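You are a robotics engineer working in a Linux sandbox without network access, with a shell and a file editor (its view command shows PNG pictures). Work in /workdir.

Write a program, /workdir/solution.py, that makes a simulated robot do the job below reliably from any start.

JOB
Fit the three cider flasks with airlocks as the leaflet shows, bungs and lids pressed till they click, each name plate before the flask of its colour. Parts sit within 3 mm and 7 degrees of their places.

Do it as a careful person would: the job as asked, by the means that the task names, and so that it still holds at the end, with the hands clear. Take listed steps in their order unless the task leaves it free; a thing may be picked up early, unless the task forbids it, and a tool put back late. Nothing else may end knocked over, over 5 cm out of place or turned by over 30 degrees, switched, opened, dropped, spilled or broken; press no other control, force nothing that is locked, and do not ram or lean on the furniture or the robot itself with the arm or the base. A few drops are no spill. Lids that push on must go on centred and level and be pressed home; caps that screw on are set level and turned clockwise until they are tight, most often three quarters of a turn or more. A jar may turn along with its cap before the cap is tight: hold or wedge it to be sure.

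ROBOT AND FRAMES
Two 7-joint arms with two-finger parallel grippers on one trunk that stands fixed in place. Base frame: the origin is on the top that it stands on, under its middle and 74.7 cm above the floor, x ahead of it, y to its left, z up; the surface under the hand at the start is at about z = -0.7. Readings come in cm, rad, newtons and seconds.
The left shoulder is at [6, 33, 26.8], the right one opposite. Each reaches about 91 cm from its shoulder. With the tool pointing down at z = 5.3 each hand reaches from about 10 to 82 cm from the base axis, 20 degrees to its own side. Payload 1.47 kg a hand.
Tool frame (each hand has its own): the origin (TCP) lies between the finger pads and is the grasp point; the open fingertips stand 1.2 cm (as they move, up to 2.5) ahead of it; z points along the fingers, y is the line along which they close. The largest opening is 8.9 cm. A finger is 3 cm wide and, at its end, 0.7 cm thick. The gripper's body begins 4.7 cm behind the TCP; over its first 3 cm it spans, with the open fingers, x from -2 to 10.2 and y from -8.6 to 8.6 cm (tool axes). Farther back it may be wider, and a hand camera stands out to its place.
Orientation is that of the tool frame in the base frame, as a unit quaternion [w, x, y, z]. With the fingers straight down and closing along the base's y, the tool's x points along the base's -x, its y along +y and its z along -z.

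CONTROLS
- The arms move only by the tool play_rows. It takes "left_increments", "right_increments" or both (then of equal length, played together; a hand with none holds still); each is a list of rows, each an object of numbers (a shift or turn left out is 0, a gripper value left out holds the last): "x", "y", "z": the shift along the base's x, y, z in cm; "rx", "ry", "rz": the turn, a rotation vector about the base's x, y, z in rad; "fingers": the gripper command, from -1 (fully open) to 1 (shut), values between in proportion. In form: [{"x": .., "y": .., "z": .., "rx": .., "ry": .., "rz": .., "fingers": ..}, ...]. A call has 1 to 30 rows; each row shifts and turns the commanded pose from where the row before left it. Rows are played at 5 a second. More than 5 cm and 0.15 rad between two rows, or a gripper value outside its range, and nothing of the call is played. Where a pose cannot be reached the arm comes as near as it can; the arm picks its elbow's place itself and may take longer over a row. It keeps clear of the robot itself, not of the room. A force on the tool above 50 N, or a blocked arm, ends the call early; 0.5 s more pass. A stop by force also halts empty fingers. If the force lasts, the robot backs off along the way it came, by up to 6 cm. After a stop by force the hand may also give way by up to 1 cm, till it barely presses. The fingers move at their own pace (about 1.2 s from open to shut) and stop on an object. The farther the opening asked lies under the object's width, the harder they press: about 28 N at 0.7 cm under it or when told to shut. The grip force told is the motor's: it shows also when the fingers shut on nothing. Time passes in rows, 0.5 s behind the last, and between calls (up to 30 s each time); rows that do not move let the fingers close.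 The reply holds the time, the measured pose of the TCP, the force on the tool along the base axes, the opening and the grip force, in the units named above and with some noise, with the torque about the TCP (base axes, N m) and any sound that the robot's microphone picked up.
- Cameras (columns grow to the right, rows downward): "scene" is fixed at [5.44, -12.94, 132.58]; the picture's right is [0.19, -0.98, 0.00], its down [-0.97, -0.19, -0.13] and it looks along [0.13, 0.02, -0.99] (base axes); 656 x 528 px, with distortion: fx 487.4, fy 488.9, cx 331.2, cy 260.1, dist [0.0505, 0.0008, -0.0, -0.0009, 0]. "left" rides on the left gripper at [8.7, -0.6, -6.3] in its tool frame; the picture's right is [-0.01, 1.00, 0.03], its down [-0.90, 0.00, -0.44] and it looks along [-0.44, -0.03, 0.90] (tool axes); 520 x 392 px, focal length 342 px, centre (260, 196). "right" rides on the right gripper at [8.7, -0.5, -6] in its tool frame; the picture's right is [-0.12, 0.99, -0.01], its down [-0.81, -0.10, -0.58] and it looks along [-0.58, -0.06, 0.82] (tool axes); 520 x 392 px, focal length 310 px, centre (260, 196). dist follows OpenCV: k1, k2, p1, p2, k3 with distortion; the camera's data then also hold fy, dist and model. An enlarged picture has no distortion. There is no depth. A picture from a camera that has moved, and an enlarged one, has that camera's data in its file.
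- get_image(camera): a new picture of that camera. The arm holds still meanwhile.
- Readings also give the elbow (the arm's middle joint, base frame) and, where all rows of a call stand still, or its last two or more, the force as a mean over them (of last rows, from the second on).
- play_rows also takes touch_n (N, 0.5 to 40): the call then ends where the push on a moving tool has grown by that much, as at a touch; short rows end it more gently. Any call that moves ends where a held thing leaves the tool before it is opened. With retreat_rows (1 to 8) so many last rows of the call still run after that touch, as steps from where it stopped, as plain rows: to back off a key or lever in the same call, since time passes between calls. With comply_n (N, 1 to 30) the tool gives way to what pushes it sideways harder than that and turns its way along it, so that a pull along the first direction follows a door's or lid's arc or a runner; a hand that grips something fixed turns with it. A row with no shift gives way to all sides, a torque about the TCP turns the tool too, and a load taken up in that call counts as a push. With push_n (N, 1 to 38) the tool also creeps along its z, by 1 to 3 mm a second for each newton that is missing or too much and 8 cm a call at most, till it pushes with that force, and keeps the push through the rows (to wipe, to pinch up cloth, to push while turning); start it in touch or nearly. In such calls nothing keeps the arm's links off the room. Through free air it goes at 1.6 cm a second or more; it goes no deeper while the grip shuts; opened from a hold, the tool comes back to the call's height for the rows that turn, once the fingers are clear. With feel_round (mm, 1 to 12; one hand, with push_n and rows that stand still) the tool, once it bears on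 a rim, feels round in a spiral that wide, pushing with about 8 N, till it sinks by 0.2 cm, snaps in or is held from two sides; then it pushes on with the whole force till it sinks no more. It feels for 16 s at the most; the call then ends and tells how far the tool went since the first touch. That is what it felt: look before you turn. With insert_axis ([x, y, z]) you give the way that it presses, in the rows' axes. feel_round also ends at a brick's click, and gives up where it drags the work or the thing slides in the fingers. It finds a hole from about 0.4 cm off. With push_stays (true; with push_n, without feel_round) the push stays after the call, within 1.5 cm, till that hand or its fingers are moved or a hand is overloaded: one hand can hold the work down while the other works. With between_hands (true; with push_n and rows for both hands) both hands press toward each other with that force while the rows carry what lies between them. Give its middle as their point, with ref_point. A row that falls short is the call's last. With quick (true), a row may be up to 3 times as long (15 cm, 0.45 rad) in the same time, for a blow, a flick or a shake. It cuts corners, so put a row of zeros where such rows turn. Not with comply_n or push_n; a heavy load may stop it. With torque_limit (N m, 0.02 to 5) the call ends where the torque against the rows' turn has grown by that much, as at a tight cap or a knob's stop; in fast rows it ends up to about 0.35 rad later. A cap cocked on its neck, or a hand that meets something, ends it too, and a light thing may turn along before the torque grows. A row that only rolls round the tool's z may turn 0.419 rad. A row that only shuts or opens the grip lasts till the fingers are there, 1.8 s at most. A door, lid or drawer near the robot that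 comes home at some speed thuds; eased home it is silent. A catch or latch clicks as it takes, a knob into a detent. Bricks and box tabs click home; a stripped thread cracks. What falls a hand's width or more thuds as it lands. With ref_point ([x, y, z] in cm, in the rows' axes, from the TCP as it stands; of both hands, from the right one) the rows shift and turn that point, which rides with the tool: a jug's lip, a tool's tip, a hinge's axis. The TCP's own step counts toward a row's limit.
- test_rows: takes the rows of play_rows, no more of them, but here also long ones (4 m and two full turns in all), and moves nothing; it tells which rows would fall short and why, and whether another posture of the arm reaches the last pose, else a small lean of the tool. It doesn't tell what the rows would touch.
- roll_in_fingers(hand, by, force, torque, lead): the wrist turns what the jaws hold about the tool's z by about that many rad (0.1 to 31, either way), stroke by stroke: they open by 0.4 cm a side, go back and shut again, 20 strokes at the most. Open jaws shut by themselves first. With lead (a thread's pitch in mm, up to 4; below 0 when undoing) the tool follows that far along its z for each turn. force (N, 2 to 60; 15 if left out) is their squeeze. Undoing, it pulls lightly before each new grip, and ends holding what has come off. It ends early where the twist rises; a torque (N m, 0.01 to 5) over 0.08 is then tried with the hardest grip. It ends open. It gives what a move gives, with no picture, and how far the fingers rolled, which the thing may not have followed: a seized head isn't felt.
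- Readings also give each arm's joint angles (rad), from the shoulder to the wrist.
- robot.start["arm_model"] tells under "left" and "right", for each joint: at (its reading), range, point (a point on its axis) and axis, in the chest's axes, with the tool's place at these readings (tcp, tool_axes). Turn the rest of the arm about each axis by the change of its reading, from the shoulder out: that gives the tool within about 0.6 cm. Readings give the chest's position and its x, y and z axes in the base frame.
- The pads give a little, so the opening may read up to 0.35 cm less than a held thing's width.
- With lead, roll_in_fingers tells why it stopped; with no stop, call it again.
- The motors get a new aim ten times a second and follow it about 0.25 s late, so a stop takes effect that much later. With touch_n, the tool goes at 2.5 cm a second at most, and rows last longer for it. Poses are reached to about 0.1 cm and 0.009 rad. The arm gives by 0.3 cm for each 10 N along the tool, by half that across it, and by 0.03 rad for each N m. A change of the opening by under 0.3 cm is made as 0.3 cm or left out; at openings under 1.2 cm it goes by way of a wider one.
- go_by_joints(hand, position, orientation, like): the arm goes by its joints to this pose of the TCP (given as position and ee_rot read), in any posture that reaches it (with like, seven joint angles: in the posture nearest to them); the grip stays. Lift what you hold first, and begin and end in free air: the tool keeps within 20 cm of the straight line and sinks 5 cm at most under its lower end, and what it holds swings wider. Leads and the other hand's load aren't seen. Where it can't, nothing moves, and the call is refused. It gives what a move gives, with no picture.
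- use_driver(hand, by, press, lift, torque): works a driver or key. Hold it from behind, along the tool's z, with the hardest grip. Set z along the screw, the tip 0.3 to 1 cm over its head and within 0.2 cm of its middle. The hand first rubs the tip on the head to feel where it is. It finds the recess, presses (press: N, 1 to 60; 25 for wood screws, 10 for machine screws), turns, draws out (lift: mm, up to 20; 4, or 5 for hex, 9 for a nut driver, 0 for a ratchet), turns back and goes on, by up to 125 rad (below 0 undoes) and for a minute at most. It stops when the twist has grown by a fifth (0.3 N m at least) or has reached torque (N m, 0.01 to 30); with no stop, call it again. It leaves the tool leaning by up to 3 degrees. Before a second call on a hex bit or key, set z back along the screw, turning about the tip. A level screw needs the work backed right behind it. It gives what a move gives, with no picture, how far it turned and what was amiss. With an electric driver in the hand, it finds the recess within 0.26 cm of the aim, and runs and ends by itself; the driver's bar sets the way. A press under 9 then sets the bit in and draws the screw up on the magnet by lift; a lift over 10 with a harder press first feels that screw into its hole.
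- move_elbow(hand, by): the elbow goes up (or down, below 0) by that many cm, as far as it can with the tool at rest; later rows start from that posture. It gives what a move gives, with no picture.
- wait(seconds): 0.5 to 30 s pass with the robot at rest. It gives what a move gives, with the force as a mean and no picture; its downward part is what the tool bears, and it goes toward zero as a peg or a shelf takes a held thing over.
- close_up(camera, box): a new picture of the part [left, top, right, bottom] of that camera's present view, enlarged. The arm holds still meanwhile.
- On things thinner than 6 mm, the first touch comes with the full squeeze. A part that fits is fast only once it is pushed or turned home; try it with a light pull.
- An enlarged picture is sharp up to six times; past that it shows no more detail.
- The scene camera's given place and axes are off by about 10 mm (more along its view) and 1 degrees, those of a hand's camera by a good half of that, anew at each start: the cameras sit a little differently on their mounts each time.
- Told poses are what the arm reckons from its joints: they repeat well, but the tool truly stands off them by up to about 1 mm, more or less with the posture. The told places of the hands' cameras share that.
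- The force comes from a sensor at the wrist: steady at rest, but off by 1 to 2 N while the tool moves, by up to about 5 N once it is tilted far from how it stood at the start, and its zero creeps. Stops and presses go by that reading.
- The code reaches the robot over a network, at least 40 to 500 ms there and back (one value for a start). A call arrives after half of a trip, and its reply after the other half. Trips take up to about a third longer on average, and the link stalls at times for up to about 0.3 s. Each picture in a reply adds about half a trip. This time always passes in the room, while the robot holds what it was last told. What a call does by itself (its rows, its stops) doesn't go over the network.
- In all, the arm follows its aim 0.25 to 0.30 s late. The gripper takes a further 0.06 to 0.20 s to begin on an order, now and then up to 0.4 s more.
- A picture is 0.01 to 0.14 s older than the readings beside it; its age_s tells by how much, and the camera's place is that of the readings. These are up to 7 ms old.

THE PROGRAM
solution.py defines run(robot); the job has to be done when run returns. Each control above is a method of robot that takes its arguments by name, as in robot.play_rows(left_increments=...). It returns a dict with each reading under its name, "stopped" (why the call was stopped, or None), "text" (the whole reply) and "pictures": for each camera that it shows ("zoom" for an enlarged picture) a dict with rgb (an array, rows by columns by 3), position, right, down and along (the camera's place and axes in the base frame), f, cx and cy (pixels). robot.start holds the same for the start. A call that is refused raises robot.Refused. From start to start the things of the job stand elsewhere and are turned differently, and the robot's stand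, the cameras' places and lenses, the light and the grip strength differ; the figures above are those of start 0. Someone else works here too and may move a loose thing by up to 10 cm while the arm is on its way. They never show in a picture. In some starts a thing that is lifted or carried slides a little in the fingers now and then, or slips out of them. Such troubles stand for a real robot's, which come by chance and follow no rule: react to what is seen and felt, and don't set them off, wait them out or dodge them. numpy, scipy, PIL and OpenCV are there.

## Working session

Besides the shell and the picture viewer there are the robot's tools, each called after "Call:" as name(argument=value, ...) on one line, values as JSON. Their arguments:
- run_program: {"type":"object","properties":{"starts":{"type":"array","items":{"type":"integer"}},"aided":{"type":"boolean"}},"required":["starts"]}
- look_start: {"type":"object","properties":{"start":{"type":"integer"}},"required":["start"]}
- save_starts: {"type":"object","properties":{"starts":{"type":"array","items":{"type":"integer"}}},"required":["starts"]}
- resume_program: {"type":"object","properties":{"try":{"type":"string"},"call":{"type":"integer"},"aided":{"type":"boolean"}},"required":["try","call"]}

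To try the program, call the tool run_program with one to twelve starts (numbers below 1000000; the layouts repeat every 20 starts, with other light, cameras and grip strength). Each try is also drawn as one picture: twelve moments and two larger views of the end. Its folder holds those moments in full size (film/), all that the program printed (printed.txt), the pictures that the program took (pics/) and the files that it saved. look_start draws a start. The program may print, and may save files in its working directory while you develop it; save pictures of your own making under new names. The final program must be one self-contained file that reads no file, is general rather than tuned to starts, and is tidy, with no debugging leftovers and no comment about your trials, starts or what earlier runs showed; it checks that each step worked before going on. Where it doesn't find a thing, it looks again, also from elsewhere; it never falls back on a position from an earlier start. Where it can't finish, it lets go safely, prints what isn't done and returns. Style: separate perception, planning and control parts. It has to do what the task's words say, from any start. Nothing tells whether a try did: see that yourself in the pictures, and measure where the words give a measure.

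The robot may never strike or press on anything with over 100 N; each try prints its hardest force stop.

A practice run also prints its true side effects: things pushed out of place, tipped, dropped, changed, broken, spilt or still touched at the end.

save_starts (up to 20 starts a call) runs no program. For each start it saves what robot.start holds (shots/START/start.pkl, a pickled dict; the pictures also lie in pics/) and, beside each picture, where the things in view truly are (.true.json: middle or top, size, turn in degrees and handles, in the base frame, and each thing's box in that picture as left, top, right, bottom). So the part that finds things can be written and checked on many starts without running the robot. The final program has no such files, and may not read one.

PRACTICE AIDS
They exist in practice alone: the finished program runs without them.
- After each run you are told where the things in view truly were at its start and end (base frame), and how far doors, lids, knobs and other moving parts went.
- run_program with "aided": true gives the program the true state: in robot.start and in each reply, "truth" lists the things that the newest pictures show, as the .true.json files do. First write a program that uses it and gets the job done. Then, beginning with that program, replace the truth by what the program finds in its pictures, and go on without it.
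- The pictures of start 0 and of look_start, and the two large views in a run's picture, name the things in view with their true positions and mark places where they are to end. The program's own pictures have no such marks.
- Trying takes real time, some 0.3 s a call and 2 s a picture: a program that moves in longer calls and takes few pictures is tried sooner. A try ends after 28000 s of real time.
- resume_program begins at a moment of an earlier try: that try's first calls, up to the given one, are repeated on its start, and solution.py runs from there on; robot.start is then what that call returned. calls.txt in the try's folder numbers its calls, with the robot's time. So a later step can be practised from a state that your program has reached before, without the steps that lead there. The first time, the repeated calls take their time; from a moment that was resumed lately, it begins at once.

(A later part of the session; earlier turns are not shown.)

```bash
cd /workdir; cat src/40_control.py | head -330
```

```text
# ======================================================================================
# Control: the arms and their cameras
# ======================================================================================

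TOUCH = 4.0  # the least force that is told from the sensor's noise
LEAST_STIFFNESS = 10.0  # of an outstretched arm, in N for each cm


class Setback(Exception):
    """A step did not work out; what comes next depends on what is then seen."""


class Refusal(Setback):
    """The robot has not begun a move."""


class Driver:
    """Moves one arm at a time, and keeps the other one out of its way."""

    def __init__(self, robot, world):
        self.robot, self.world = robot, world
        self.arms = [Arm(side, robot.start) for side in ("left", "right")]
        self.clicks = 0

    def other(self, arm):
        return self.arms[arm is self.arms[0]]

    def space(self, arm, opening, **details):
        return working_space(self.world, self.arms, arm, opening, **details)

    def call(self, control, **arguments):
        """Runs a control that moves, and takes in its readings."""
        try:
            reply = getattr(self.robot, control)(**arguments)
        except self.robot.Refused as refusal:
            raise Refusal(f"{control} was refused: {refusal}") from refusal
        self.clicks += any(sound in str(reply.get("heard")) for sound in ("snap", "click"))
        for arm in self.arms:
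            arm.read(reply)
        for arm in self.arms:
            if arm.load and not arm.is_gripping:  # the grip also slackens for a moment when a part slides
                arm.read(self.robot.wait(seconds=1.0))
            if arm.load and not arm.is_gripping:
                lost, arm.load = replace(arm.load, pose=arm.tool @ arm.load.pose), None
                self.world.lose(lost)
                raise Setback(f"the {lost.shape.name} has left the fingers")
        return reply

    def look(self, arm):
        picture = self.robot.get_image(camera=arm.side)["pictures"][arm.side]
        other = self.other(arm)
        return View(picture, arm, np.vstack([MAST, arm.link_spheres(arm.posture), other.spheres(other.posture)]))

    def play(self, arm, rows, **options):
        for first in range(0, len(rows), 30):
            reply = self.call("play_rows", **{f"{arm.side}_increments": rows[first:first + 30]}, **options)
            if reply["stopped"]:
                break
        return reply

    def set_fingers(self, arm, opening):
        self.play(arm, [{"fingers": float(np.clip(1 - 2 * opening / FULL_OPENING, -1, 1))}] * 2)

    def move(self, arm, goal, stride=3.0, **options):
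        """Takes the tool straight to a pose. Returns whether nothing stopped it."""
        poses = [arm.tool, *straight_line(arm.tool, goal, stride)]
        steps = [np.concatenate(difference(*pair)).tolist() for pair in itertools.pairwise(poses)]
        rows = [dict(zip(("x", "y", "z", "rx", "ry", "rz"), step)) for step in steps]
        return not self.play(arm, rows, **options)["stopped"]

    def ease(self, arm, goal):
        """The same slowly, and no farther than to a touch."""
        return self.move(arm, goal, 0.4, touch_n=TOUCH)

    def centre(self, arm, goal):
        """Nudges the tool about a pose until the held part stands right on its place, and stays there.

        The joints take their aims in steps, so that each move ends a little off, and each in another way.
        """
        nudges, was_there = np.zeros((24, 3)), False
        for count in range(len(nudges)):
            error = carried(goal, arm.load.middle) - carried(arm.tool, arm.load.middle)
            is_there = length(error[:2]) < 0.025 + 0.0025 * count and abs(error[2]) < 0.1
            is_held_up = length(nudges.sum(axis=0)) > 0.35
            if (is_there and was_there) or is_held_up:
                break
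            was_there = is_there
            nudges[count] = 0.0 if is_there else 0.5 * error + 0.04 * (-1) ** (count // 2) * Z
            self.play(arm, [dict(zip("xyz", nudges[count].tolist()))])

    def arrive(self, arm, goal, gently=False, play=0.25):
        """Takes the tool through free air to a pose, and makes sure that it gets there."""
        for _ in range(3):
            unhindered = self.move(arm, goal, 0.5, touch_n=TOUCH) if gently else self.move(arm, goal)
            shift, turn = difference(arm.tool, goal)
            if length(shift) < play and length(turn) < 0.12 * play:
                return
            if not unhindered:
                break
        raise Setback(f"the {arm.side} hand is held up {length(shift):.1f} cm from its aim")

    def reach(self, arm, goal, gently=False):
        """The same on the way down to a part or a place, noting the way back."""
        arm.way_back.append(arm.tool)
        self.arrive(arm, goal, gently)

    def back_out(self, arm, keep=0):
        """Retraces the way by which the hand has come down, but for its first so many legs."""
        for goal in arm.way_back[keep:][::-1]:
            self.arrive(arm, goal, play=0.8)
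            arm.way_back.pop()

    def sink(self, arm, goal, force):
        """Goes straight down past the level of a pose until a force is met. Returns how far above it the tool ends.

        If the force is not met, what the arm has not followed of the move is taken back.
        """
        aim = at_level(arm.tool, goal[2, 3] - 0.4 - force / LEAST_STIFFNESS)
        if self.move(arm, aim, 0.25, touch_n=force):
            self.play(arm, [{"z": (arm.tool[2, 3] - aim[2, 3]).item() / 3}] * 3)
        return arm.tool[2, 3] - goal[2, 3]

    def swing(self, arm, posture):
        arm.trail.append(arm.posture)
        tool = arm.tool_at(posture)
        x, y, z, w = Rotation.from_matrix(tool[:3, :3]).as_quat().tolist()
        reply = self.call("go_by_joints", hand=arm.side, position=tool[:3, 3].tolist(),
                          orientation=[w, x, y, z], like=posture.tolist())
        if reply["stopped"]:
            raise Setback(reply["stopped"])

    def travel(self, arm, posture):
        """Takes an arm to a posture by its joints, at cruise level. If a leg is refused, it goes another way."""
        def is_untried(route):
            legs = itertools.pairwise([arm.posture, *route])
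            return all(length(np.hstack(leg) - tried) > 0.5 for leg in legs for tried in refused)

        self.back_out(arm)
        other, refused = self.other(arm), []
        space = Space(self.world, arm, other.spheres(other.posture), arm.opening, arm.load)
        for _ in range(5):
            route = next(filter(is_untried, space.routes(arm.posture, posture, arm.trail)), None)
            if not route:
                break
            try:
                for stop in route:
                    self.swing(arm, stop)
                return
            except Refusal:
                refused.append(np.hstack([arm.posture, stop]))
        arm.shunned.append(posture)
        raise Setback(f"the {arm.side} arm has no free way")

    def park(self, arm):
        if arm.way_back or np.abs(arm.posture - arm.parking).max() > 0.3:
            self.travel(arm, arm.parking)

    def withdraw(self):
        for arm in self.arms:
            with suppress(Setback):
                self.park(arm)

    def bring(self, arm, posture):
        self.park(self.other(arm))
        self.travel(arm, posture)

    def enter(self, visit):
        self.bring(visit.arm, visit.entry_posture)
        self.reach(visit.arm, visit.look)


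# ======================================================================================
# Control: looking round
# ======================================================================================

# Whence the rack is looked at: the bearing in its frame, the angle from the vertical, and the picture's top.
RACK_SIGHTS = np.radians([(0, 35, 90), (90, 40, 90), (180, 35, 90), (-90, 15, 0)])
MOST_LOOKS = 16  # in one search


class Scout:
    """Takes the pictures from which the world is known."""

    def __init__(self, driver):
        self.driver, self.world, self.arms = driver, driver.world, driver.arms
        self.losses_searched = 0

    def viewpoints(self, arms, *view):
        """Arms and postures for a view. Those come last that take the arm a long way round from its parking."""
        remote = []
        for arm in arms:
            space = self.driver.space(arm, arm.opening)
            for posture in space.viewpoints(*view)[:9:8]:
                if space.is_roundabout(arm.parking, posture):
                    remote.append((arm, posture))
                else:
                    yield arm, posture
        yield from remote

    def look_at(self, target, direction, distance, upward=np.zeros(3), arms=None):
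        """A list with a view of a target by the handiest arm; it is empty if no arm can take one."""
        arms = arms or sorted(self.arms, key=lambda arm: abs(length((target - arm.shoulder)[:2]) - 35))
        for arm, posture in self.viewpoints(arms, target, direction, distance, upward):
            with suppress(Setback):
                self.driver.bring(arm, posture)
                return [self.driver.look(arm)]
        return []

    def locate_rack(self):
        """Looks out from high up until the rack is found. Returns the views."""
        headings, views = {arm: min(arm.heading, 25) for arm in self.arms}, []
        for turn, pitch in ((0, -12), (35, -12), (0, -30), (0, 10), (70, -12)):
            for arm in sorted(self.arms, key=lambda arm: -arm.tool[2, 3]):
                with suppress(Setback):
                    self.driver.bring(arm, lookout(arm, headings[arm] + turn, pitch))
                    arm.parking = arm.parking if turn else arm.posture
                    views.append(self.driver.look(arm))
            self.world.rack = views and find_rack(views, self.arms, self.world.fixtures)
            if self.world.rack:
                return views
        raise Setback("the rack is not to be seen")

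    def study_rack(self, views, swerve):
        """Adds views from all round the rack, and calibrates the cameras on it."""
        rack = self.world.rack
        for arm in sorted(self.arms, key=lambda arm: -length(arm.shoulder - rack.middle)):
            for bearing, slant, top in RACK_SIGHTS:
                direction = np.cos(slant) * Z + np.sin(slant) * level_direction(bearing + swerve)
                direction, upward = np.array([direction, level_direction(top)]) @ rack.pose[:3, :3].T
                views += self.look_at(rack.middle, direction, 46, upward, [arm])
        self.world.rack = calibrate(rack, views, self.world.screens())

    def feel_bench(self, views):
        """Finds the height of the bench by touch, and makes the cameras agree with it."""
        driver, world, opening, height = self.driver, self.world, 2.0, 1.2
        for visit in itertools.islice(bench_visits(world, self.arms, opening, height), 3):
            with suppress(Setback):
                driver.set_fingers(visit.arm, opening)
                driver.enter(visit)
                driver.reach(visit.arm, visit.goal, gently=True)
                error = driver.sink(visit.arm, shifted(-height * Z) @ visit.goal, 1.5 * TOUCH)
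                driver.back_out(visit.arm)
                if abs(error) < 0.7:
                    for thing in [world.rack, *world.loose]:
                        thing.pose = shifted(error * Z) @ thing.pose
                    world.rack = calibrate(world.rack, views, world.screens(), rise=0.0)
                    for part in world.parts(*KINDS):
                        part.scale = world.rack.scale
                    return

    def survey(self):
        """Finds the rack and all that lies about. Returns the kind of name plate for each flask."""
        world = self.world
        world.fixtures = [Thing(ARM_FOOT, shifted(arm.shoulder * (1, 1, 0))) for arm in self.arms]
        world.fixtures.append(Thing(MAST_FOOT, np.eye(4)))
        views = self.locate_rack()
        world.fixtures.append(Thing(WALL, world.rack.pose))
        for arm in self.arms:
            arm.parking = parking(world, arm)
        for swerve in (0.0, 0.6, -0.6):
            self.study_rack(views, swerve)
            if plates := match_plates(views, world):
                self.search(list(views), FURNITURE)
                self.feel_bench(views)
                return plates
        raise Setback("the colours of the flasks can't be told apart")

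    def search(self, views, furniture=()):
        """Looks over the bench until all parts, and any furniture asked for, are found or no place is left.

        It begins with two looks at each place where something has lately gone missing.
        """
        def looks_at(place, radius=6):
            return sum(length(place - spot) < radius for spot in tried)

        world, tried = self.world, []
        losses, self.losses_searched = world.losses[self.losses_searched:], len(world.losses)
        for count in range(MOST_LOOKS + 1):
            targets = [loss for loss in losses if looks_at(loss, 12) < 2]
            if not targets or count == MOST_LOOKS:
                doubtful = take_stock(world, views) if views else []
                world.admit([thing for thing in doubtful if thing.shape in KINDS and looks_at(thing.middle) > 2])
                wants_parts = any(map(world.missing, KINDS))
                unsure = [thing.middle for thing in doubtful
                          if world.missing(thing.shape) and looks_at(thing.middle) <= 2 * (thing.shape in KINDS)]
                unseen = least_seen(views, world, 2.5 if wants_parts else 1.0, tried, losses)
                targets = unsure + unseen if count % 3 < 2 else unseen + unsure
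                if count == MOST_LOOKS or not (targets and any(map(world.missing, [*KINDS, *furniture]))):
                    break
            tried.append(targets[0])
            away = unit((targets[0] - world.rack.middle) * (1, 1, 0))
            views += self.look_at(targets[0], Z + 0.2 * away + 0.3 * level_direction(2.4 * count), 46)
        world.admit(doubtful)
        self.driver.withdraw()


# ======================================================================================
# Control: moving the parts
# ======================================================================================

SEATING_PLAY = 0.35  # how far above its place a part may seem to stop and still be in it
SEEN_PLAY = 0.5  # and how far from it it may seem to the camera
CENTRE_PLAYS = (0.18, 0.25)  # the same for a part that nothing centres: at first, and once it has been set anew
SEEN_TILT = 0.12
HELD_PRESS = 28.0  # with more than this, a part slides in the fingers
BEFORE_SLOT = 0.8  # how far in front of its slot a plate is stood to be gripped anew


class Fitter:
    """Carries out one transfer."""

    def __init__(self, driver, transfer):
        self.driver, self.world, self.transfer = driver, driver.world, transfer
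        self.arm, self.kind, self.width = transfer.pick.arm, transfer.part.shape, transfer.grasp.width
        self.origin = transfer.pick

    def part_at(self, visit):
        """The part as it stands when the hand is at the goal of a visit."""
        return replace(self.transfer.part, pose=visit.goal @ inverse(self.transfer.grasp.pose))

    def has_room(self, visit, play):
        space = self.driver.space(self.arm, (self.width, self.width + play), ignore=[self.transfer.part])
        return space.hand_room(np.array([visit.above, visit.goal])).min() > -HAND_MARGIN

    def look_at_part(self, expected):
        """Returns the part's pose as it is seen now, provided that it is near the expected one."""
        part = self.transfer.part
        follow_up(self.world, self.driver.look(self.arm), part)
        seen = replace(part, pose=nearest_spin(part, expected))
        is_gone = part not in self.world.loose or length(seen.corners - expected.corners).max() > 1.2
```

```bash
cd /workdir; sed -n 330,620p src/40_control.py
```

```text
        is_gone = part not in self.world.loose or length(seen.corners - expected.corners).max() > 1.2
        if is_gone or seen.pose[:3, 2] @ expected.pose[:3, 2] < 0.97:
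            raise Setback(f"the {self.kind.name} does not lie as it was seen")
        return seen.pose

    def take(self):
        """Comes down on the part, with a last look just before the fingers pass it, and grips it."""
        driver, arm, part = self.driver, self.arm, self.transfer.part
        driver.back_out(arm)
        driver.set_fingers(arm, self.width + PICK_PLAY)
        driver.enter(self.origin)
        planned = self.part_at(self.origin)
        pose = self.look_at_part(planned)
        self.origin = self.origin.moved(pose @ inverse(planned.pose))
        if not self.has_room(self.origin, PICK_PLAY):
            raise Setback(f"the fingers have no room beside the {self.kind.name}")
        poses = np.array(straight_line(self.origin.look, self.origin.above, 0.5))
        driver.reach(arm, poses[part.distance(carried(poses, fingertip(arm.opening) * Z)) > 0.8][-1], gently=True)
        if not has_stayed(part, driver.look(arm), self.world):
            self.world.lose(part)
            raise Setback(f"the {self.kind.name} has been moved")
        driver.arrive(arm, self.origin.above, gently=True)
        driver.reach(arm, self.origin.goal, gently=True)
        self.world.loose.remove(part)
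        self.grip(replace(part, pose=pose))

    def grip(self, part):
        """Closes the fingers on a part, which centres it between them."""
        driver, arm = self.driver, self.arm
        driver.set_fingers(arm, self.width - self.kind.squeeze)
        if not (arm.is_gripping and -0.8 < arm.opening - self.width < 0.45):
            self.world.lose(part)
            driver.set_fingers(arm, self.width + PICK_PLAY)
            raise Setback(f"the fingers have not closed on the {self.kind.name}")
        in_hand = inverse(arm.tool) @ part.pose
        arm.load = replace(part, pose=shifted(-replace(part, pose=in_hand).middle * Y) @ in_hand)

    def corrected(self, planned, view, held, at_rack):
        """A visit, corrected by where a view shows the held part and, if it goes there, the rack."""
        self.arm.load = replace(held, pose=inverse(view.tool) @ held.pose)
        offset = rack_offset(view, self.world, held) if at_rack else np.eye(4)
        goal = offset @ self.part_at(planned).pose @ inverse(self.arm.load.pose)
        visit = planned.moved(goal @ inverse(planned.goal))
        visit.above = shifted(planned.above[:3, 3] - planned.goal[:3, 3]) @ goal
        if at_rack and not self.has_room(visit, PLACE_PLAY):
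            raise Setback(f"the {self.kind.name} sits too far askew in the fingers")
        return visit

    def line_up(self, planned, at_rack):
        """Brings the held part over its place, as the camera sees both. Returns the corrected visit."""
        driver, arm = self.driver, self.arm
        driver.reach(arm, planned.above, gently=not at_rack)
        for _ in range(3):
            view = driver.look(arm)
            held = find_held(replace(arm.load, pose=view.tool @ arm.load.pose), view)
            visit = self.corrected(planned, view, held, at_rack)
            shift, turn = difference(arm.tool, visit.above)
            driver.move(arm, visit.above, 1.0)
            if length(shift) < 0.4 and length(turn) < 0.05:
                break
        return visit

    def square_up(self, planned):
        """Stands a plate that is held by its faces on the board and grips it anew. Returns the corrected visit.

        The camera sees it edge-on, and can't tell how it has swung on the way.
        """
        driver, arm, seat = self.driver, self.arm, self.transfer.seat
        stand = planned.moved(shifted(self.kind.depth * seat.scale * Z - BEFORE_SLOT * seat.pose[:3, 1]))
        driver.reach(arm, stand.above)
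        arm.way_back.append(arm.tool)
        driver.sink(arm, stand.goal, TOUCH)
        self.let_go()
        driver.move(arm, stand.goal, 1.0)
        self.grip(self.part_at(stand))
        view = driver.look(arm)
        return self.corrected(planned, view, find_standing(self.part_at(stand), view, self.world), at_rack=True)

    def let_go(self):
        self.arm.load = None
        self.driver.set_fingers(self.arm, max(self.width, self.arm.opening) + PLACE_PLAY)

    def set_down(self, planned):
        """Rests the part on the bench, or in the place from which it was taken."""
        driver, arm = self.driver, self.arm
        driver.enter(planned)
        visit = self.line_up(planned, at_rack=False)
        arm.way_back.append(arm.tool)
        for _ in range(3):
            if driver.sink(arm, visit.goal, TOUCH) < SEATING_PLAY:
                break
        self.let_go()
        self.world.loose.append(self.part_at(planned))

    def lower(self, goal):
        """Lowers the held part, harder if it catches on a rim. Returns how far above its place it stops."""
        driver, arm = self.driver, self.arm
        driver.ease(arm, shifted((self.kind.depth + 0.4) * Z) @ goal)
        height = driver.sink(arm, goal, TOUCH)
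        return height if height < SEATING_PLAY else driver.sink(arm, goal, 2 * TOUCH)

    def feel_in(self, goal):
        """Feels round with a held part that bears on a rim. Returns whether it has gone in."""
        arm, kind = self.arm, self.kind
        self.driver.play(arm, [{}] * 10, push_n=min(kind.press + 2, HELD_PRESS), feel_round=5, insert_axis=[0, 0, -1])
        return arm.tool[2, 3] - goal[2, 3] < max(SEATING_PLAY, 0.4 * kind.depth)

    def insert(self, planned):
        """Puts the held part into its place, feeling round for it if need be. Returns whether it is in."""
        driver, arm, kind = self.driver, self.arm, self.kind
        goal = self.line_up(planned, at_rack=True).goal
        arm.way_back.append(arm.tool)
        if kind.let_go:
            if is_clear := driver.ease(arm, goal):
                driver.centre(arm, goal)
            return is_clear
        height = self.lower(goal)
        return height < SEATING_PLAY or (height < kind.depth + SEATING_PLAY and self.feel_in(goal))

    def insert_edge_on(self, planned):
        """The same for a plate that is held by its faces, which is tried at several places over its slot.

        If it stops half way in, it has swung in the fingers.
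        """
        driver, arm, seat = self.driver, self.arm, self.transfer.seat
        visit, depth = self.square_up(planned), self.kind.depth * seat.scale
        for shift in (0.0, 0.3, -0.3, 0.6, -0.6, 0.0):
            goal = shifted(shift * seat.pose[:3, 0]) @ visit.goal
            over = shifted((depth + 0.7) * Z) @ goal
            driver.move(arm, at_level(arm.tool, over[2, 3]))
            arm.way_back[-1] = shifted(Z) @ over
            driver.move(arm, over, 0.5)
            height = self.lower(goal)
            if height < depth - 0.25:
                return height < SEATING_PLAY
        return height < depth + SEATING_PLAY and self.feel_in(goal)

    def press_home(self):
        """Presses on the part's closed top with the fingertips."""
        driver, arm, part = self.driver, self.arm, self.transfer.seat
        opening, tool = 1.5, arm.tool
        corner = -PAD_WIDTH / 2 * np.clip(tool[2, 0] / 0.2, -1, 1)
        tip = carried(tool, (corner, 0, fingertip(opening)))
        tip[2] = Thing(finger_shape(opening), tool).corners[:, 2].min()
        touching = shifted(part.to_world(self.kind.height * Z) - tip) @ tool
        driver.arrive(arm, at_level(tool, touching[2, 3] + 1.2))
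        arm.way_back[2:] = [arm.tool]
        driver.set_fingers(arm, opening)
        if arm.is_gripping:
            self.let_go()
            raise Setback(f"the {self.kind.name} stands too high to be pressed")
        driver.arrive(arm, shifted(1.2 * Z) @ touching)
        arm.way_back.append(arm.tool)
        driver.sink(arm, touching, self.kind.press)

    def check_seated(self):
        """Looks whether the part is in its seat; if not, it counts as loose or lost again."""
        seat = self.transfer.seat
        self.driver.back_out(self.arm, keep=1)
        found = find_seated(seat, self.driver.look(self.arm), self.world)
        if not found:
            self.world.lose(seat)
            raise Setback(f"the {self.kind.name} is not where it was left")
        is_set_anew = bool(length(self.transfer.part.middle - seat.middle) < 1)
        is_off = length(found.middle - seat.middle) > (SEEN_PLAY if self.kind.press else CENTRE_PLAYS[is_set_anew])
        if self.kind.clicks or is_off or found.pose[2, 2] < np.cos(SEEN_TILT):
            self.world.loose.append(found)
            raise Setback(f"the {self.kind.name} is not home")

    def seat(self):
        """Puts the part into its seat, and makes sure that it is home: by its click if it has one."""
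        def has_clicked():
            return self.kind.clicks and driver.clicks > clicks

        driver, arm, place = self.driver, self.arm, self.transfer.place
        driver.enter(place)
        clicks = driver.clicks
        insert = self.insert_edge_on if self.width < EDGE_ON_WIDTH else self.insert
        for _ in range(3):
            driver.back_out(arm, keep=1)
            if insert(place) or has_clicked():
                break
        else:
            raise Setback(f"the {self.kind.name} does not go into its place")
        if not (self.kind.let_go or has_clicked()):
            driver.sink(arm, arm.tool, min(self.kind.press, HELD_PRESS))
        self.let_go()
        if self.kind.clicks and not has_clicked():
            with suppress(Setback):
                self.press_home()
        if not has_clicked():
            self.check_seated()


# ======================================================================================
# Control: the job
# ======================================================================================

FLASK_ORDER = (1, 0, 2)  # the middle flask is the hardest to get at once the others are fitted
ATTEMPTS = 6


class Job:
    """Works through the leaflet's steps."""

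    def __init__(self, robot):
        self.world = World()
        self.driver = Driver(robot, self.world)
        self.scout = Scout(self.driver)

    def plan(self, kind, flask):
        """The next transfer towards filling a seat, or None.

        Parts that can't be got at may have been mistaken, as may a rest next to them; they are looked for anew.
        """
        world = self.world
        for _ in range(2):
            if len(world.losses) > self.scout.losses_searched or not world.parts(kind):
                self.scout.search([])
            transfer, parts = next_transfer(world, self.driver.arms, world.seat(kind, flask)), world.parts(kind)
            if transfer or not parts:
                return transfer
            for thing in world.parts(kind, REST):
                if any(thing.distance(part.corners).min() < 6 for part in parts):
                    world.lose(thing)
        return None

    def attempt(self, transfer, flask):
        fitter = Fitter(self.driver, transfer)
        try:
            fitter.take()
            if transfer.seat:
                fitter.seat()
                self.world.fitted[fitter.kind, flask] = transfer.seat
                fitter.arm.shunned.clear()
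            else:
                fitter.set_down(transfer.place)
            self.driver.back_out(fitter.arm)
        except Setback as setback:
            print(f"Setback: {setback}.")
            fitter.arm.shunned.append(fitter.arm.posture)
            self.recover(fitter)

    def recover(self, fitter):
        """Puts back what is still held, and lifts the hand clear."""
        for _ in range(3):
            with suppress(Setback):
                if fitter.arm.load:
                    fitter.set_down(fitter.origin)
                self.driver.back_out(fitter.arm)
                return
        raise Setback(f"the {fitter.arm.side} hand can't be got clear")

    def fill(self, kind, flask):
        for _ in range(ATTEMPTS):
            if (kind, flask) in self.world.fitted or not (transfer := self.plan(kind, flask)):
                break
            self.attempt(transfer, flask)

    def work(self):
        """Goes round the flasks twice in each step, as a seat may be easier to fill once other parts are gone."""
        plates = self.scout.survey()
        for flask in 2 * FLASK_ORDER:
            self.fill(plates[flask], flask)
        for step, kind in enumerate(AIRLOCK):
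            for flask in 2 * FLASK_ORDER:
                if step == 0 or (AIRLOCK[step - 1], flask) in self.world.fitted:
                    self.fill(kind, flask)

    def report(self):
        undone = []
        for flask, where in enumerate(("left", "middle", "right")):
            for name, kinds in [("name plate", PLATES)] + [(kind.name, [kind]) for kind in AIRLOCK]:
                if not any((kind, flask) in self.world.fitted for kind in kinds):
                    undone.append(f"the {name} of the {where} flask")
        print("Not done: " + ", ".join(undone) + "." if undone else "All three flasks are fitted.")


def run(robot):
    job = Job(robot)
    try:
        job.work()
    except Setback as setback:
        print(f"Giving up: {setback}.")
    job.driver.withdraw()
    job.report()
```

```bash
cd /workdir; cat src/30_planning.py
```

```text
# ======================================================================================
# Planning: free space and the ways through it
# ======================================================================================

CRUISE_LEVEL = 31.0  # over the table; nothing on it is taller, and all long moves stay above it
CRUISE_SLACK = 0.3  # how far from their limits the joints stay in long moves
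WORK_SLACK = 0.12
LOOK_BACK = 9.5  # how far the hand stands off to see past its fingers
HAND_MARGIN = 0.25
LINK_MARGIN = 1.5
SELF_MARGIN = 2.5  # the robot stops an arm that comes nearer to itself
FAR = 5.0  # clearances are not told apart beyond this


def gaps(spheres, others):
    """The least distance between two sets of spheres, for each of many pairs of sets."""
    here, there = spheres[..., :3], others[..., :3]
    squares = (length(here) ** 2)[..., None] + (length(there) ** 2)[..., None, :]
    apart = np.sqrt(np.maximum(squares - 2 * here @ np.swapaxes(there, -1, -2), 0))
    return (apart - spheres[..., 3:] - others[..., None, :, 3]).min(axis=(-1, -2))


def lookout(arm, heading, pitch):
    """A high, compact posture, turned inward by heading, its camera tipped outward by pitch."""
    shoulder, elbow = -0.1, 1.0
    wrist = np.pi - shoulder - elbow - np.radians(pitch) + np.arcsin(arm.mount[0, 2])
    return np.array([np.radians(heading), shoulder, 0, elbow, 0, wrist, 0])


@dataclass(eq=False)
class Visit:
    """A way down from cruise level: by a pose to look from, and one straight above the goal."""

    arm: Arm
    entry_posture: np.ndarray
    entry: np.ndarray
    look: np.ndarray
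    above: np.ndarray
    goal: np.ndarray
    cost: float

    def moved(self, motion):
        return replace(self, look=motion @ self.look, above=motion @ self.above, goal=motion @ self.goal)


class Space:
    """The room that one arm has, with its fingers at one or more openings and perhaps a load."""

    def __init__(self, world, arm, other_arm, openings, load=None, ignore=()):
        self.arm, self.table, self.things = arm, world.table, world.things(but=ignore)
        self.hand = np.vstack([hand_spheres(opening, arm.mount) for opening in np.atleast_1d(openings)])
        self.load = np.pad(load.corners, ((0, 0), (0, 1))) if load else np.empty((0, 4))
        self.load = self.load[::1 + len(self.load) // 30]
        self.robot = np.vstack([MAST - (0, 0, 0, SELF_MARGIN - LINK_MARGIN), other_arm])
        self.things += [Thing(ARM_GUARD, thing.pose) for thing in self.things if thing.shape is ARM_FOOT]

    def from_things(self, spheres):
        centres, radii = spheres[..., :3].reshape(-1, 3), spheres[..., 3].ravel()
        clear = np.full(len(centres), FAR)
        for thing in self.things:
            near = np.flatnonzero(length(centres - thing.middle) < thing.radius + radii + FAR)
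            if len(near):
                clear[near] = np.minimum(clear[near], thing.distance(centres[near]) - radii[near])
        return clear.reshape(spheres.shape[:-1]).min(axis=-1, initial=FAR)

    def height(self, spheres):
        return (spheres[..., 2] - spheres[..., 3]).min(axis=-1) - self.table

    def hand_room(self, tools):
        """The clearance that the hand has to spare at each tool pose."""
        hand = carried_spheres(tools, self.hand)
        return np.minimum(self.from_things(hand) - HAND_MARGIN, FAR * self.height(hand))

    def laden_hand(self, tools):
        return carried_spheres(tools, np.vstack([self.hand, self.load]))

    def laden_room(self, tools):
        return self.from_things(self.laden_hand(tools)) - HAND_MARGIN

    def arm_room(self, postures):
        """The clearance that the links have to spare, and the whole arm from the robot itself."""
        links, hand = self.arm.link_spheres(postures), self.laden_hand(self.arm.tool_at(postures))
        joints = np.concatenate([[joint] * len(row) for joint, row in LINKS])
        moving = links[:, joints > 0]
        own = np.min([gaps(hand, links[:, joints < 5]), gaps(links[:, joints > 3], links[:, joints < 2]),
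                      gaps(hand, self.robot), gaps(moving, self.robot)], axis=0)
        return np.minimum(own - SELF_MARGIN, np.minimum(self.from_things(moving), self.height(moving)) - LINK_MARGIN)

    def cruise_room(self, postures):
        """As arm_room, for a hand and forearm that also have to stay above the cruise level."""
        forearm = self.arm.link_spheres(postures)[:, -11:]
        outer = np.concatenate([self.laden_hand(self.arm.tool_at(postures)), forearm], axis=1)
        return np.min([self.arm_room(postures) - 1.0, self.from_things(outer) - LINK_MARGIN,
                       self.height(outer) - CRUISE_LEVEL], axis=0)

    def effort(self, postures, start):
        """How awkward each posture is, and how far from a start."""
        travel = np.abs(postures - start) @ (0.25, 0.15, 0.25, 0.1, 0.2, 0.1, 0.08)
        twist = 0.3 * np.abs(postures[:, [2, 4]]).sum(axis=1) + 3 * ramp(postures[:, 1], -0.7, -1.4)
        strain = ramp(self.arm.slack(postures), 0.7, 0.0) + 2 * ramp(postures[:, 3], 1.0, 0.4)
        return travel + twist + strain + sum(4 * ramp(length(postures - bad), 0.9, 0.3) for bad in self.arm.shunned)

    def stand_offs(self, tools, distance):
        """For each tool pose, one farther back along the fingers, swerving if need be, and the room on the way."""
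        backs, room = tools.copy(), np.full(len(tools), -FAR)
        for swerve in (0, 0.3 * Y, -0.3 * Y, 0.4 * X, -0.4 * X):
            tight = np.flatnonzero(room < 0.5)
            if len(tight):
                ends = tools[tight] @ shifted(distance * (swerve - Z))
                gained = self.laden_room(np.linspace(tools[tight], ends, 6)[1:]).min(axis=0)
                better = gained > room[tight] + 0.1
                backs[tight[better]], room[tight[better]] = ends[better], gained[better]
        return backs, room

    def visit(self, tools, lift, start):
        """The easiest visit to any of some tool poses, or None."""
        tools = tools[self.hand_room(tools) > 0]
        if not len(tools):
            return None
        aboves = shifted(lift * Z) @ tools
        looks, room = self.stand_offs(aboves, LOOK_BACK - lift)
        room = np.minimum(room, self.hand_room(np.linspace(tools, aboves, 3)).min(axis=0))
        free = np.flatnonzero(room > 0)
        postures, index = self.arm.solve(tools[free], swivels=16)
        index = free[index]
        costs = self.effort(postures, start) + ramp(room, 1.0, 0.0)[index]
        order = np.argsort(costs)[:150]
        order = order[(self.arm.slack(postures[order]) > WORK_SLACK) & (self.arm_room(postures[order]) > 0)]
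        for _ in range(min(len(order), 6)):
            best, which = order[0], index[order[0]]
            way_out = self.way_out(postures[best], tools[which], aboves[which], looks[which])
            if way_out:
                entry, posture = way_out
                cost = (costs[best] + self.effort(posture[None], start)[0]) / 2
                return Visit(self.arm, posture, entry, looks[which], aboves[which], tools[which], cost)
            order = order[length(postures[order] - postures[best]) > 0.5]
            if not len(order):
                break
        return None

    def followed(self, posture, poses):
        """The posture at the end of a row of tool poses, if the arm has room all along it."""
        postures = self.arm.follow(posture, poses)
        if postures is None or self.arm.slack(postures).min() < WORK_SLACK or self.arm_room(postures).min() < 0:
            return None
        return postures[-1] if np.abs(np.diff([posture, *postures], axis=0)).max() < 0.4 else None

    def way_out(self, posture, goal, above, look):
        """A tool pose at cruise level that straight moves lead to from a goal, and the posture there."""
        posture = self.followed(posture, straight_line(goal, above, 3.0) + straight_line(above, look, 3.0))
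        if posture is None:
            return None
        outward = unit((look[:3, 3] - self.arm.shoulder) * (1, 1, 0))
        rise = max(CRUISE_LEVEL + 1.0 - self.height(self.laden_hand(look)), 0.0)
        for out, aside in ((0, 0), (-10, 0), (12, 0), (-20, 0), (22, 0), (8, 20), (8, -20), (-8, 28), (-8, -28)):
            entry = shifted(out * outward + aside * np.cross(Z, outward) + rise * Z) @ look
            poses = np.array(straight_line(look, entry, 3.0))
            if self.laden_room(poses).min() > HAND_MARGIN:
                end = self.followed(posture, poses)
                if end is not None and self.cruises(end[None])[0]:
                    return entry, end
        return None

    def at_ease(self, postures):
        """Whether each posture keeps well away from the joints' limits and from a stretched elbow."""
        return (self.arm.slack(postures) > CRUISE_SLACK) & (postures[..., 1] > -1.1) & (postures[..., 3] > 0.75)

    def cruises(self, postures):
        """Whether each posture is fit to begin or end a long move."""
        return self.at_ease(postures) & (self.cruise_room(postures) > 0)

    def viewpoints(self, target, direction, distance, upward=np.zeros(3)):
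        """Postures at cruise level, best first, from which the camera sees a target.

        They are near the wanted direction and distance, with the picture's top towards upward.
        """
        dome = [np.cos(lean) * Z + np.sin(lean) * level_direction(full_circle(10)) for lean in (0.2, 0.5, 0.8)]
        rays = np.vstack([unit(direction + 1e-3), *dome])
        eyes = target + distance * np.vstack([rays, 1.25 * rays])
        blocked = np.any([thing.hides(target, eyes) & (thing.distance(target[None]) > 1) for thing in self.things], 0)
        x, y, z = unit(target - eyes).T
        aimed = shifted(eyes) @ turned(Z, np.arctan2(y, x)) @ turned(Y, np.arccos(z))
        cameras = (aimed[:, None] @ turned(Z, full_circle(12))).reshape(-1, 4, 4)
        tools = cameras @ inverse(self.arm.mount)
        astray = 5 * length(rays - rays[0])
        costs = np.repeat(np.concatenate([astray, astray + 0.6]) + 3 * blocked, 12)
        costs += cameras[:, :3, 1] @ upward + 2 * ramp(tools[:, 2, 2], -0.7, 0.0)
        costs += 10 * (self.height(self.laden_hand(tools)) < CRUISE_LEVEL)
        postures, index = self.arm.solve(tools, swivels=8)
        postures = postures[np.argsort(costs[index] + self.effort(postures, self.arm.posture))[:400]]
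        postures = postures[self.cruises(postures)]
        eyes = (self.arm.tool_at(postures) @ self.arm.mount)[:, :3, 3]
        sights = np.insert(np.linspace(eyes, target, 12, axis=1)[:, 3:], 3, 4.0, axis=2)
        hidden = np.minimum(gaps(sights, self.arm.link_spheres(postures)), gaps(sights, self.robot)) < 0
        return postures[np.argsort(hidden, kind="stable")]

    def detours(self, start, goal, count=500):
        """Postures at cruise level by way of which a joint motion might go, the nearest first."""
        chance, tucked = np.random.default_rng(0), lookout(self.arm, 0, -15)
        tucked[[0, 6]] = (start + goal)[[0, 6]] / 2
        vias = chance.dirichlet((1, 1, 0.5), count) @ [start, goal, tucked]
        vias += np.linspace(0, 1.2, count)[:, None] * chance.normal(size=(count, 7))
        vias = vias[self.cruises(vias)]
        return vias[np.argsort(length(vias - start) ** 2 + length(vias - goal) ** 2)]

    def routes(self, start, goal, trail=()):
        """Rows of postures from start to goal with free joint motions between them, the most direct first.

        The last ones begin by going back along the arm's trail; an empty hand can pass where it has come.
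        """
        def is_free(here, there, leeway=0.0):
            sweep = np.linspace(here, there, 2 + int(np.abs(there - here).max() / 0.08))
            return self.cruise_room(sweep).min() >= needed - leeway

        needed = min(0.0, self.cruise_room(np.array([start, goal])).min() - 0.2)
        if is_free(start, goal):
            yield self.stops(start, goal)
        firsts, lasts = [], []
        for via in self.detours(start, goal):
            chains = []
            if is_free(start, via):
                firsts.append(via)
                chains = [[via, last] for last in lasts]
            if is_free(via, goal):
                lasts.append(via)
                chains = [[via] if first is via else [first, via] for first in firsts]
            for chain in sorted(chains, key=lambda chain: length(chain[-1] - chain[0]))[:4]:
                if is_free(chain[0], chain[-1]):
                    yield [stop for leg in itertools.pairwise([start, *chain, goal]) for stop in self.stops(*leg)]
                    break
        for count, earlier in enumerate(trail):
            if is_free(start, earlier, FAR * (earlier is trail[-1] and not len(self.load))):
                yield from (self.stops(start, earlier) + route for route in self.routes(earlier, goal, trail[:count]))
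                break

    def is_roundabout(self, start, goal):
        """Whether the way from one posture to another is much longer than the straight one, if there is any."""
        route = next(self.routes(start, goal), None)
        return not route or length(np.diff([start, *route], axis=0)).sum() > length(goal - start) + 1.0

    def stops(self, start, goal):
        """Cuts a joint motion into pieces in which the tool stays near the straight line."""
        shares = np.linspace(0, 1, 9)
        for count in range(1, 8):
            stops = np.linspace(start, goal, count + 1)
            track = self.arm.tool_at(np.linspace(stops[:-1], stops[1:], len(shares)))[..., :3, 3]
            chord = track[0] + shares[:, None, None] * (track[-1] - track[0])
            sag = np.minimum(track[0], track[-1])[:, 2] - track[..., 2]
            if length(track - chord).max() < 14 and sag.max() < 3:
                break
        return list(stops[1:])


def parking(world, arm):
    """The lookout that is turned as far outward as the wall allows."""
    postures = np.array([lookout(arm, heading, -15) for heading in range(50, -81, -10)])
    room = Space(world, arm, MAST, FULL_OPENING).cruise_room(postures)
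    best = np.argmax(np.minimum(room, 0))
    return postures[best + np.cumprod(room[best + 1:] > 0).sum()]


def working_space(world, arms, arm, openings, **details):
    """The room that an arm has while the other one is parked."""
    other = arms[arm is arms[0]]
    return Space(world, arm, other.spheres(other.parking), openings, **details)


# ======================================================================================
# Planning: grasps and transfers
# ======================================================================================

PICK_PLAY = 1.3  # how much wider than a part the fingers open to come down on it
PLACE_PLAY = 0.7  # and to leave it
LOWEST_GRIP = 0.3  # how near to the table they come


@dataclass(eq=False)
class Grasp:
    """A tool pose in the frame of a part, and the part's width there."""

    pose: np.ndarray
    width: float
    cost: float


@dataclass(eq=False)
class Transfer:
    """How one arm takes a part to its seat or, if there is none, to another place on the bench."""

    part: Thing
    grasp: Grasp
    pick: Visit
    place: Visit
    seat: Thing = None

    @property
    def cost(self):
        return self.grasp.cost + self.pick.cost + self.place.cost


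def fingertip_place(grip, scale, lean, reach):
    """Where in a part's xz plane the fingertips come, so that no corner of them is more than reach past its axis."""
    x, z = PAD_WIDTH * (2 * lean / np.pi - 0.5) - grip.aside, grip.low * scale
    if reach < FAR:
        x = min(x, reach - PAD_WIDTH * np.cos(lean))
        z = max(z + min(x, 0) * np.tan(lean), LOWEST_GRIP)
    return np.array([x, 0, z]) + PAD_WIDTH / 2 * np.array([np.cos(lean), 0, np.sin(lean)])


def grasps(part):
    """Ways to hold a part, the tool leaning about the line along which it closes; the easiest come first.

    They come from the part's top, unless it stands on that.
    """
    kind, found = part.shape, []
    frame, grips, reaches, widest = np.eye(4), kind.grips, [FAR], kind.solids[0].corners
    if not is_upright(part):
        grips = [grip for grip in grips if grip.width > 0.95 * np.ptp(widest[:, 0])]
        reaches = [widest[:, 1].max() * part.scale - LOWEST_GRIP]
    if part.pose[2, 2] < -0.5:
        frame = shifted(kind.height * part.scale * Z) @ turned(X, np.pi)
        grips = [Grip(grips[0].width, kind.height - widest[:, 2].max() + LOWEST_GRIP, np.pi / 2)]
    elif 0.6 < reaches[0] < FAR:
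        reaches.append(0.6)
    tilts = np.radians(np.linspace(-90, 90, 13 if kind.is_round else 25))
    for grip, tilt, reach in itertools.product(grips, tilts, reaches):
        lean, width = abs(tilt), grip.width * part.scale
        tip = fingertip_place(grip, part.scale, lean, reach) * (np.sign(tilt), 1, 1)
        pose = turned(Z, grip.spin) @ shifted(tip) @ turned(Y, np.pi - tilt) @ shifted(-fingertip(width) * Z)
        low_camera = max(tilt, 0) * (6 if width < EDGE_ON_WIDTH else 1.5)
        cost = 0.5 * lean + 1.2 * lean ** 2 + low_camera + grip.cost + (reach < reaches[0])
        found.append(Grasp(frame @ pose, width, cost))
    return sorted(found, key=lambda grasp: grasp.cost)


def closings(part):
    """A part's widths, each with the frames about its widest solid whose y runs across it there, more or less level."""
    kind = part.shape
    frame = part.pose @ shifted(part.scale * kind.solids[0].frame[:3, 3])
    ends = part.pose @ shifted(part.scale * kind.middle) @ turned(X, [-np.pi / 2, np.pi / 2])
    spins = [full_circle(24)] if kind.is_round else [full_circle(2), full_circle(2) + np.pi / 2]
    for frames in [frame @ turned(Z, spin) for spin in spins] + [ends]:
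        width = np.ptp(part.corners @ frames[0, :3, 1])
        frames = frames[np.abs(frames[:, 2, 1]) < 0.45]
        if len(frames) and width + PICK_PLAY < FULL_OPENING:
            yield width, frames


def pinches(part, bite):
    """A part's widths, each with many tool poses in which the pads reach over it by at least some bite."""
    core, floor = part.to_world(part.shape.solids[0].core), part.corners[:, 2].min() + LOWEST_GRIP
    offsets = [(x, 0, z) for x in (0, -0.6, 0.6, -1.2, 1.2, -2.6, 2.6) for z in (1.0, 0.4, -0.6, -1.5)]
    for width, frames in closings(part):
        tips = (frames[:, None, None] @ turned(Y, full_circle(24))[:, None] @ shifted(offsets)).reshape(-1, 4, 4)
        tips = tips[tips[:, 2, 2] < -0.2]
        lowest = tips[:, 2, 3] - np.abs(tips[:, 2, :2]) @ (PAD_WIDTH / 2, (width + PICK_PLAY) / 2 + 0.7)
        tips = tips @ shifted(np.outer(np.maximum(floor - lowest, 0) / tips[:, 2, 2], Z))
        x, _, z = carried(inverse(tips), core).T
        tips = tips[np.minimum(PAD_WIDTH / 2 - np.abs(x), -z).max(axis=0) > bite]
        yield width, np.random.default_rng(0).permutation(tips)[:800] @ shifted(-fingertip(width) * Z)


def spun(part):
    """The poses that all put a part in the same place; in one of them its y is level."""
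    if not part.shape.is_round:
        return part.pose @ turned(Z, full_circle(2))
    return part.pose @ turned(Z, np.arctan2(part.pose[2, 1], part.pose[2, 0]) + full_circle(24))


def nearest_spin(part, other):
    """Of the poses that put a part in the same place, the one nearest to the pose of another."""
    relative = inverse(part.pose) @ other.pose
    spin = np.arctan2(relative[1, 0] - relative[0, 1], relative[0, 0] + relative[1, 1])
    return part.pose @ turned(Z, spin if part.shape.is_round else np.pi * np.round(spin / np.pi))


def free_spots(world, arms):
    """Roomy places on the bench within easy reach, the best first."""
    spots = world.bench_grid(4.0).reshape(-1, 3)
    room = np.min([thing.distance(spots) for thing in world.things()] + [length(spots) - 10], axis=0)
    reaches = np.array([length((spots - arm.shoulder)[:, :2]) for arm in arms])
    awkward = ramp(reaches, 60, 85) + ramp(reaches, 35, 15)
    costs = awkward.mean(axis=0) + 2 * awkward.min(axis=0)
    costs += 3 * ramp(room, 14, 4) + length(spots - world.rack.middle) / 60
    for _ in range(8):
        best = spots[np.argmin(costs + 100 * (room < 6))]
        costs[length(spots - best) < 12] = np.inf
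        yield best


def bench_visits(world, arms, opening, height):
    """Visits that bring upright fingers to a height over free places on the bench."""
    upright = turned(Z, full_circle(12)) @ turned(Y, np.pi)
    for spot in free_spots(world, arms):
        tools = shifted(spot + (height + fingertip(opening)) * Z) @ upright
        for arm in sorted(arms, key=lambda arm: length(arm.shoulder - world.rack.middle)):
            if visit := working_space(world, arms, arm, opening).visit(tools, 1.0, arm.posture):
                yield visit


class Planner:
    """Plans how one part is moved."""

    def __init__(self, world, arms, part):
        self.world, self.arms, self.part = world, arms, part
        self.holds = [(arm, grasp) for grasp in grasps(part) for arm in arms]
        self.pick_here = cache(lambda arm, grasp: self.pick(arm, grasp, spun(part)))

    def visit(self, arm, grasp, poses, play, lift, start):
        load, openings = replace(self.part, pose=inverse(grasp.pose)), (grasp.width, grasp.width + play)
        space = working_space(self.world, self.arms, arm, openings, load=load, ignore=[self.part])
        return space.visit(poses @ grasp.pose, lift, start)

    def pick(self, arm, grasp, poses):
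        on_table = self.part.corners[:, 2].min() < self.world.table + 1 and self.part.shape.is_round
        return self.visit(arm, grasp, poses, PICK_PLAY, 0.8 + (0 if on_table else self.part.shape.depth), arm.posture)

    def place(self, arm, grasp, poses, start):
        return self.visit(arm, grasp, poses, PLACE_PLAY, self.part.shape.depth + 1.3, start)

    def transfer(self, poses):
        """The easiest way to take the part to any of some poses in one grasp, or None."""
        best = None
        for arm, grasp in self.holds:
            if best and grasp.cost + 1.0 > best.cost:
                break
            pick = self.pick_here(arm, grasp)
            place = pick and self.place(arm, grasp, poses, pick.entry_posture)
            if place and (not best or grasp.cost + pick.cost + place.cost < best.cost):
                best = Transfer(self.part, grasp, pick, place)
        return best

    def to_seat(self, seat):
        transfer = self.transfer(shifted(seat.shape.let_go * Z) @ spun(seat))
        return transfer and replace(transfer, seat=seat)

    def seating_grasps(self, seat):
        """The easiest few arms and grasps with which the part could be put into a seat."""
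        poses = shifted(seat.shape.let_go * Z) @ spun(seat)
        able = ((arm, grasp) for grasp in grasps(seat) for arm in self.arms
                if self.place(arm, grasp, poses, arm.posture))
        return list(itertools.islice(able, 3))

    def to_bench(self, attitude, onward):
        """A transfer that rests the part on the bench so that one of some arms and grasps can take it on, or None."""
        if not any(self.pick_here(arm, grasp) for arm, grasp in self.holds):
            return None
        rested = resting(self.part.shape, self.part.scale, attitude, 0.0)
        for spot in free_spots(self.world.without(self.part), self.arms):
            poses = shifted(spot) @ turned(Z, full_circle(12)) @ rested.pose
            handy = [spun(replace(rested, pose=pose))[::2] for pose in poses
                     if any(self.pick(arm, grasp, pose[None]) for arm, grasp in onward)]
            if handy and (transfer := self.transfer(np.vstack(handy))):
                return transfer
        return None

    def towards(self, seat):
        """The first transfer on the part's way to a seat: it is stood up or, failing that, laid on its side."""
        kind, onward = seat.shape, self.seating_grasps(seat)
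        lying = resting(kind, seat.scale, turned(Y if kind.is_round else -X, np.radians(kind.tilts[0])), 0.0)
        righting = [grasp for grasp in grasps(lying) if 0.4 < -grasp.pose[2, 2] < 0.8]
        return onward and (self.to_bench(np.eye(4), onward)
                           or self.to_bench(lying.pose, list(itertools.product(self.arms, righting))))

    def into_the_open(self):
        """A transfer that takes the part out of a tight place by whatever can be got hold of, or None."""
        part = self.part
        rested = resting(part.shape, part.scale, part.pose, 0.0)
        for bite, arm in itertools.product((0.9, 0.3), self.arms):
            for width, tools in pinches(part, bite):
                space = working_space(self.world, self.arms, arm, (width, width + PICK_PLAY), ignore=[part])
                pick = space.visit(tools, 0.8, arm.posture)
                for spot in free_spots(self.world.without(part), self.arms) if pick else ():
                    grasp = Grasp(inverse(part.pose) @ pick.goal, width, 0.0)
                    poses = shifted(spot) @ turned(Z, full_circle(12)) @ rested.pose
                    if place := self.place(arm, grasp, poses, pick.entry_posture):
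                        return Transfer(part, grasp, pick, place)
        return None


def next_transfer(world, arms, seat):
    """What to move next so as to fill a seat: a part for it, straight or by way of the bench, or a part in its way."""
    def plans():
        yield from (Planner(world, arms, part).to_seat(seat) for part in parts)
        yield from (Planner(world, arms, part).towards(seat) for part in parts)
        for part, other in itertools.product(parts, world.parts(*AIRLOCK)):
            if other is not part and length(other.middle - [part.middle, seat.middle]).min() < 15:
                unhindered = Planner(world.without(other), arms, part)
                if unhindered.to_seat(seat) or unhindered.towards(seat):
                    yield Planner(world, arms, other).to_bench(np.eye(4), [(arm, grasps(other)[0]) for arm in arms])
        for planner in (Planner(world, arms, part) for part in parts):
            yield planner.seating_grasps(seat) and planner.into_the_open()

    parts = sorted(world.parts(seat.shape), key=lambda part: world.rack.to_local(part.middle)[0])
    parts = [part for part in parts if length(part.middle - seat.middle) < 4] or parts
    return next(filter(None, plans()), None)
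```

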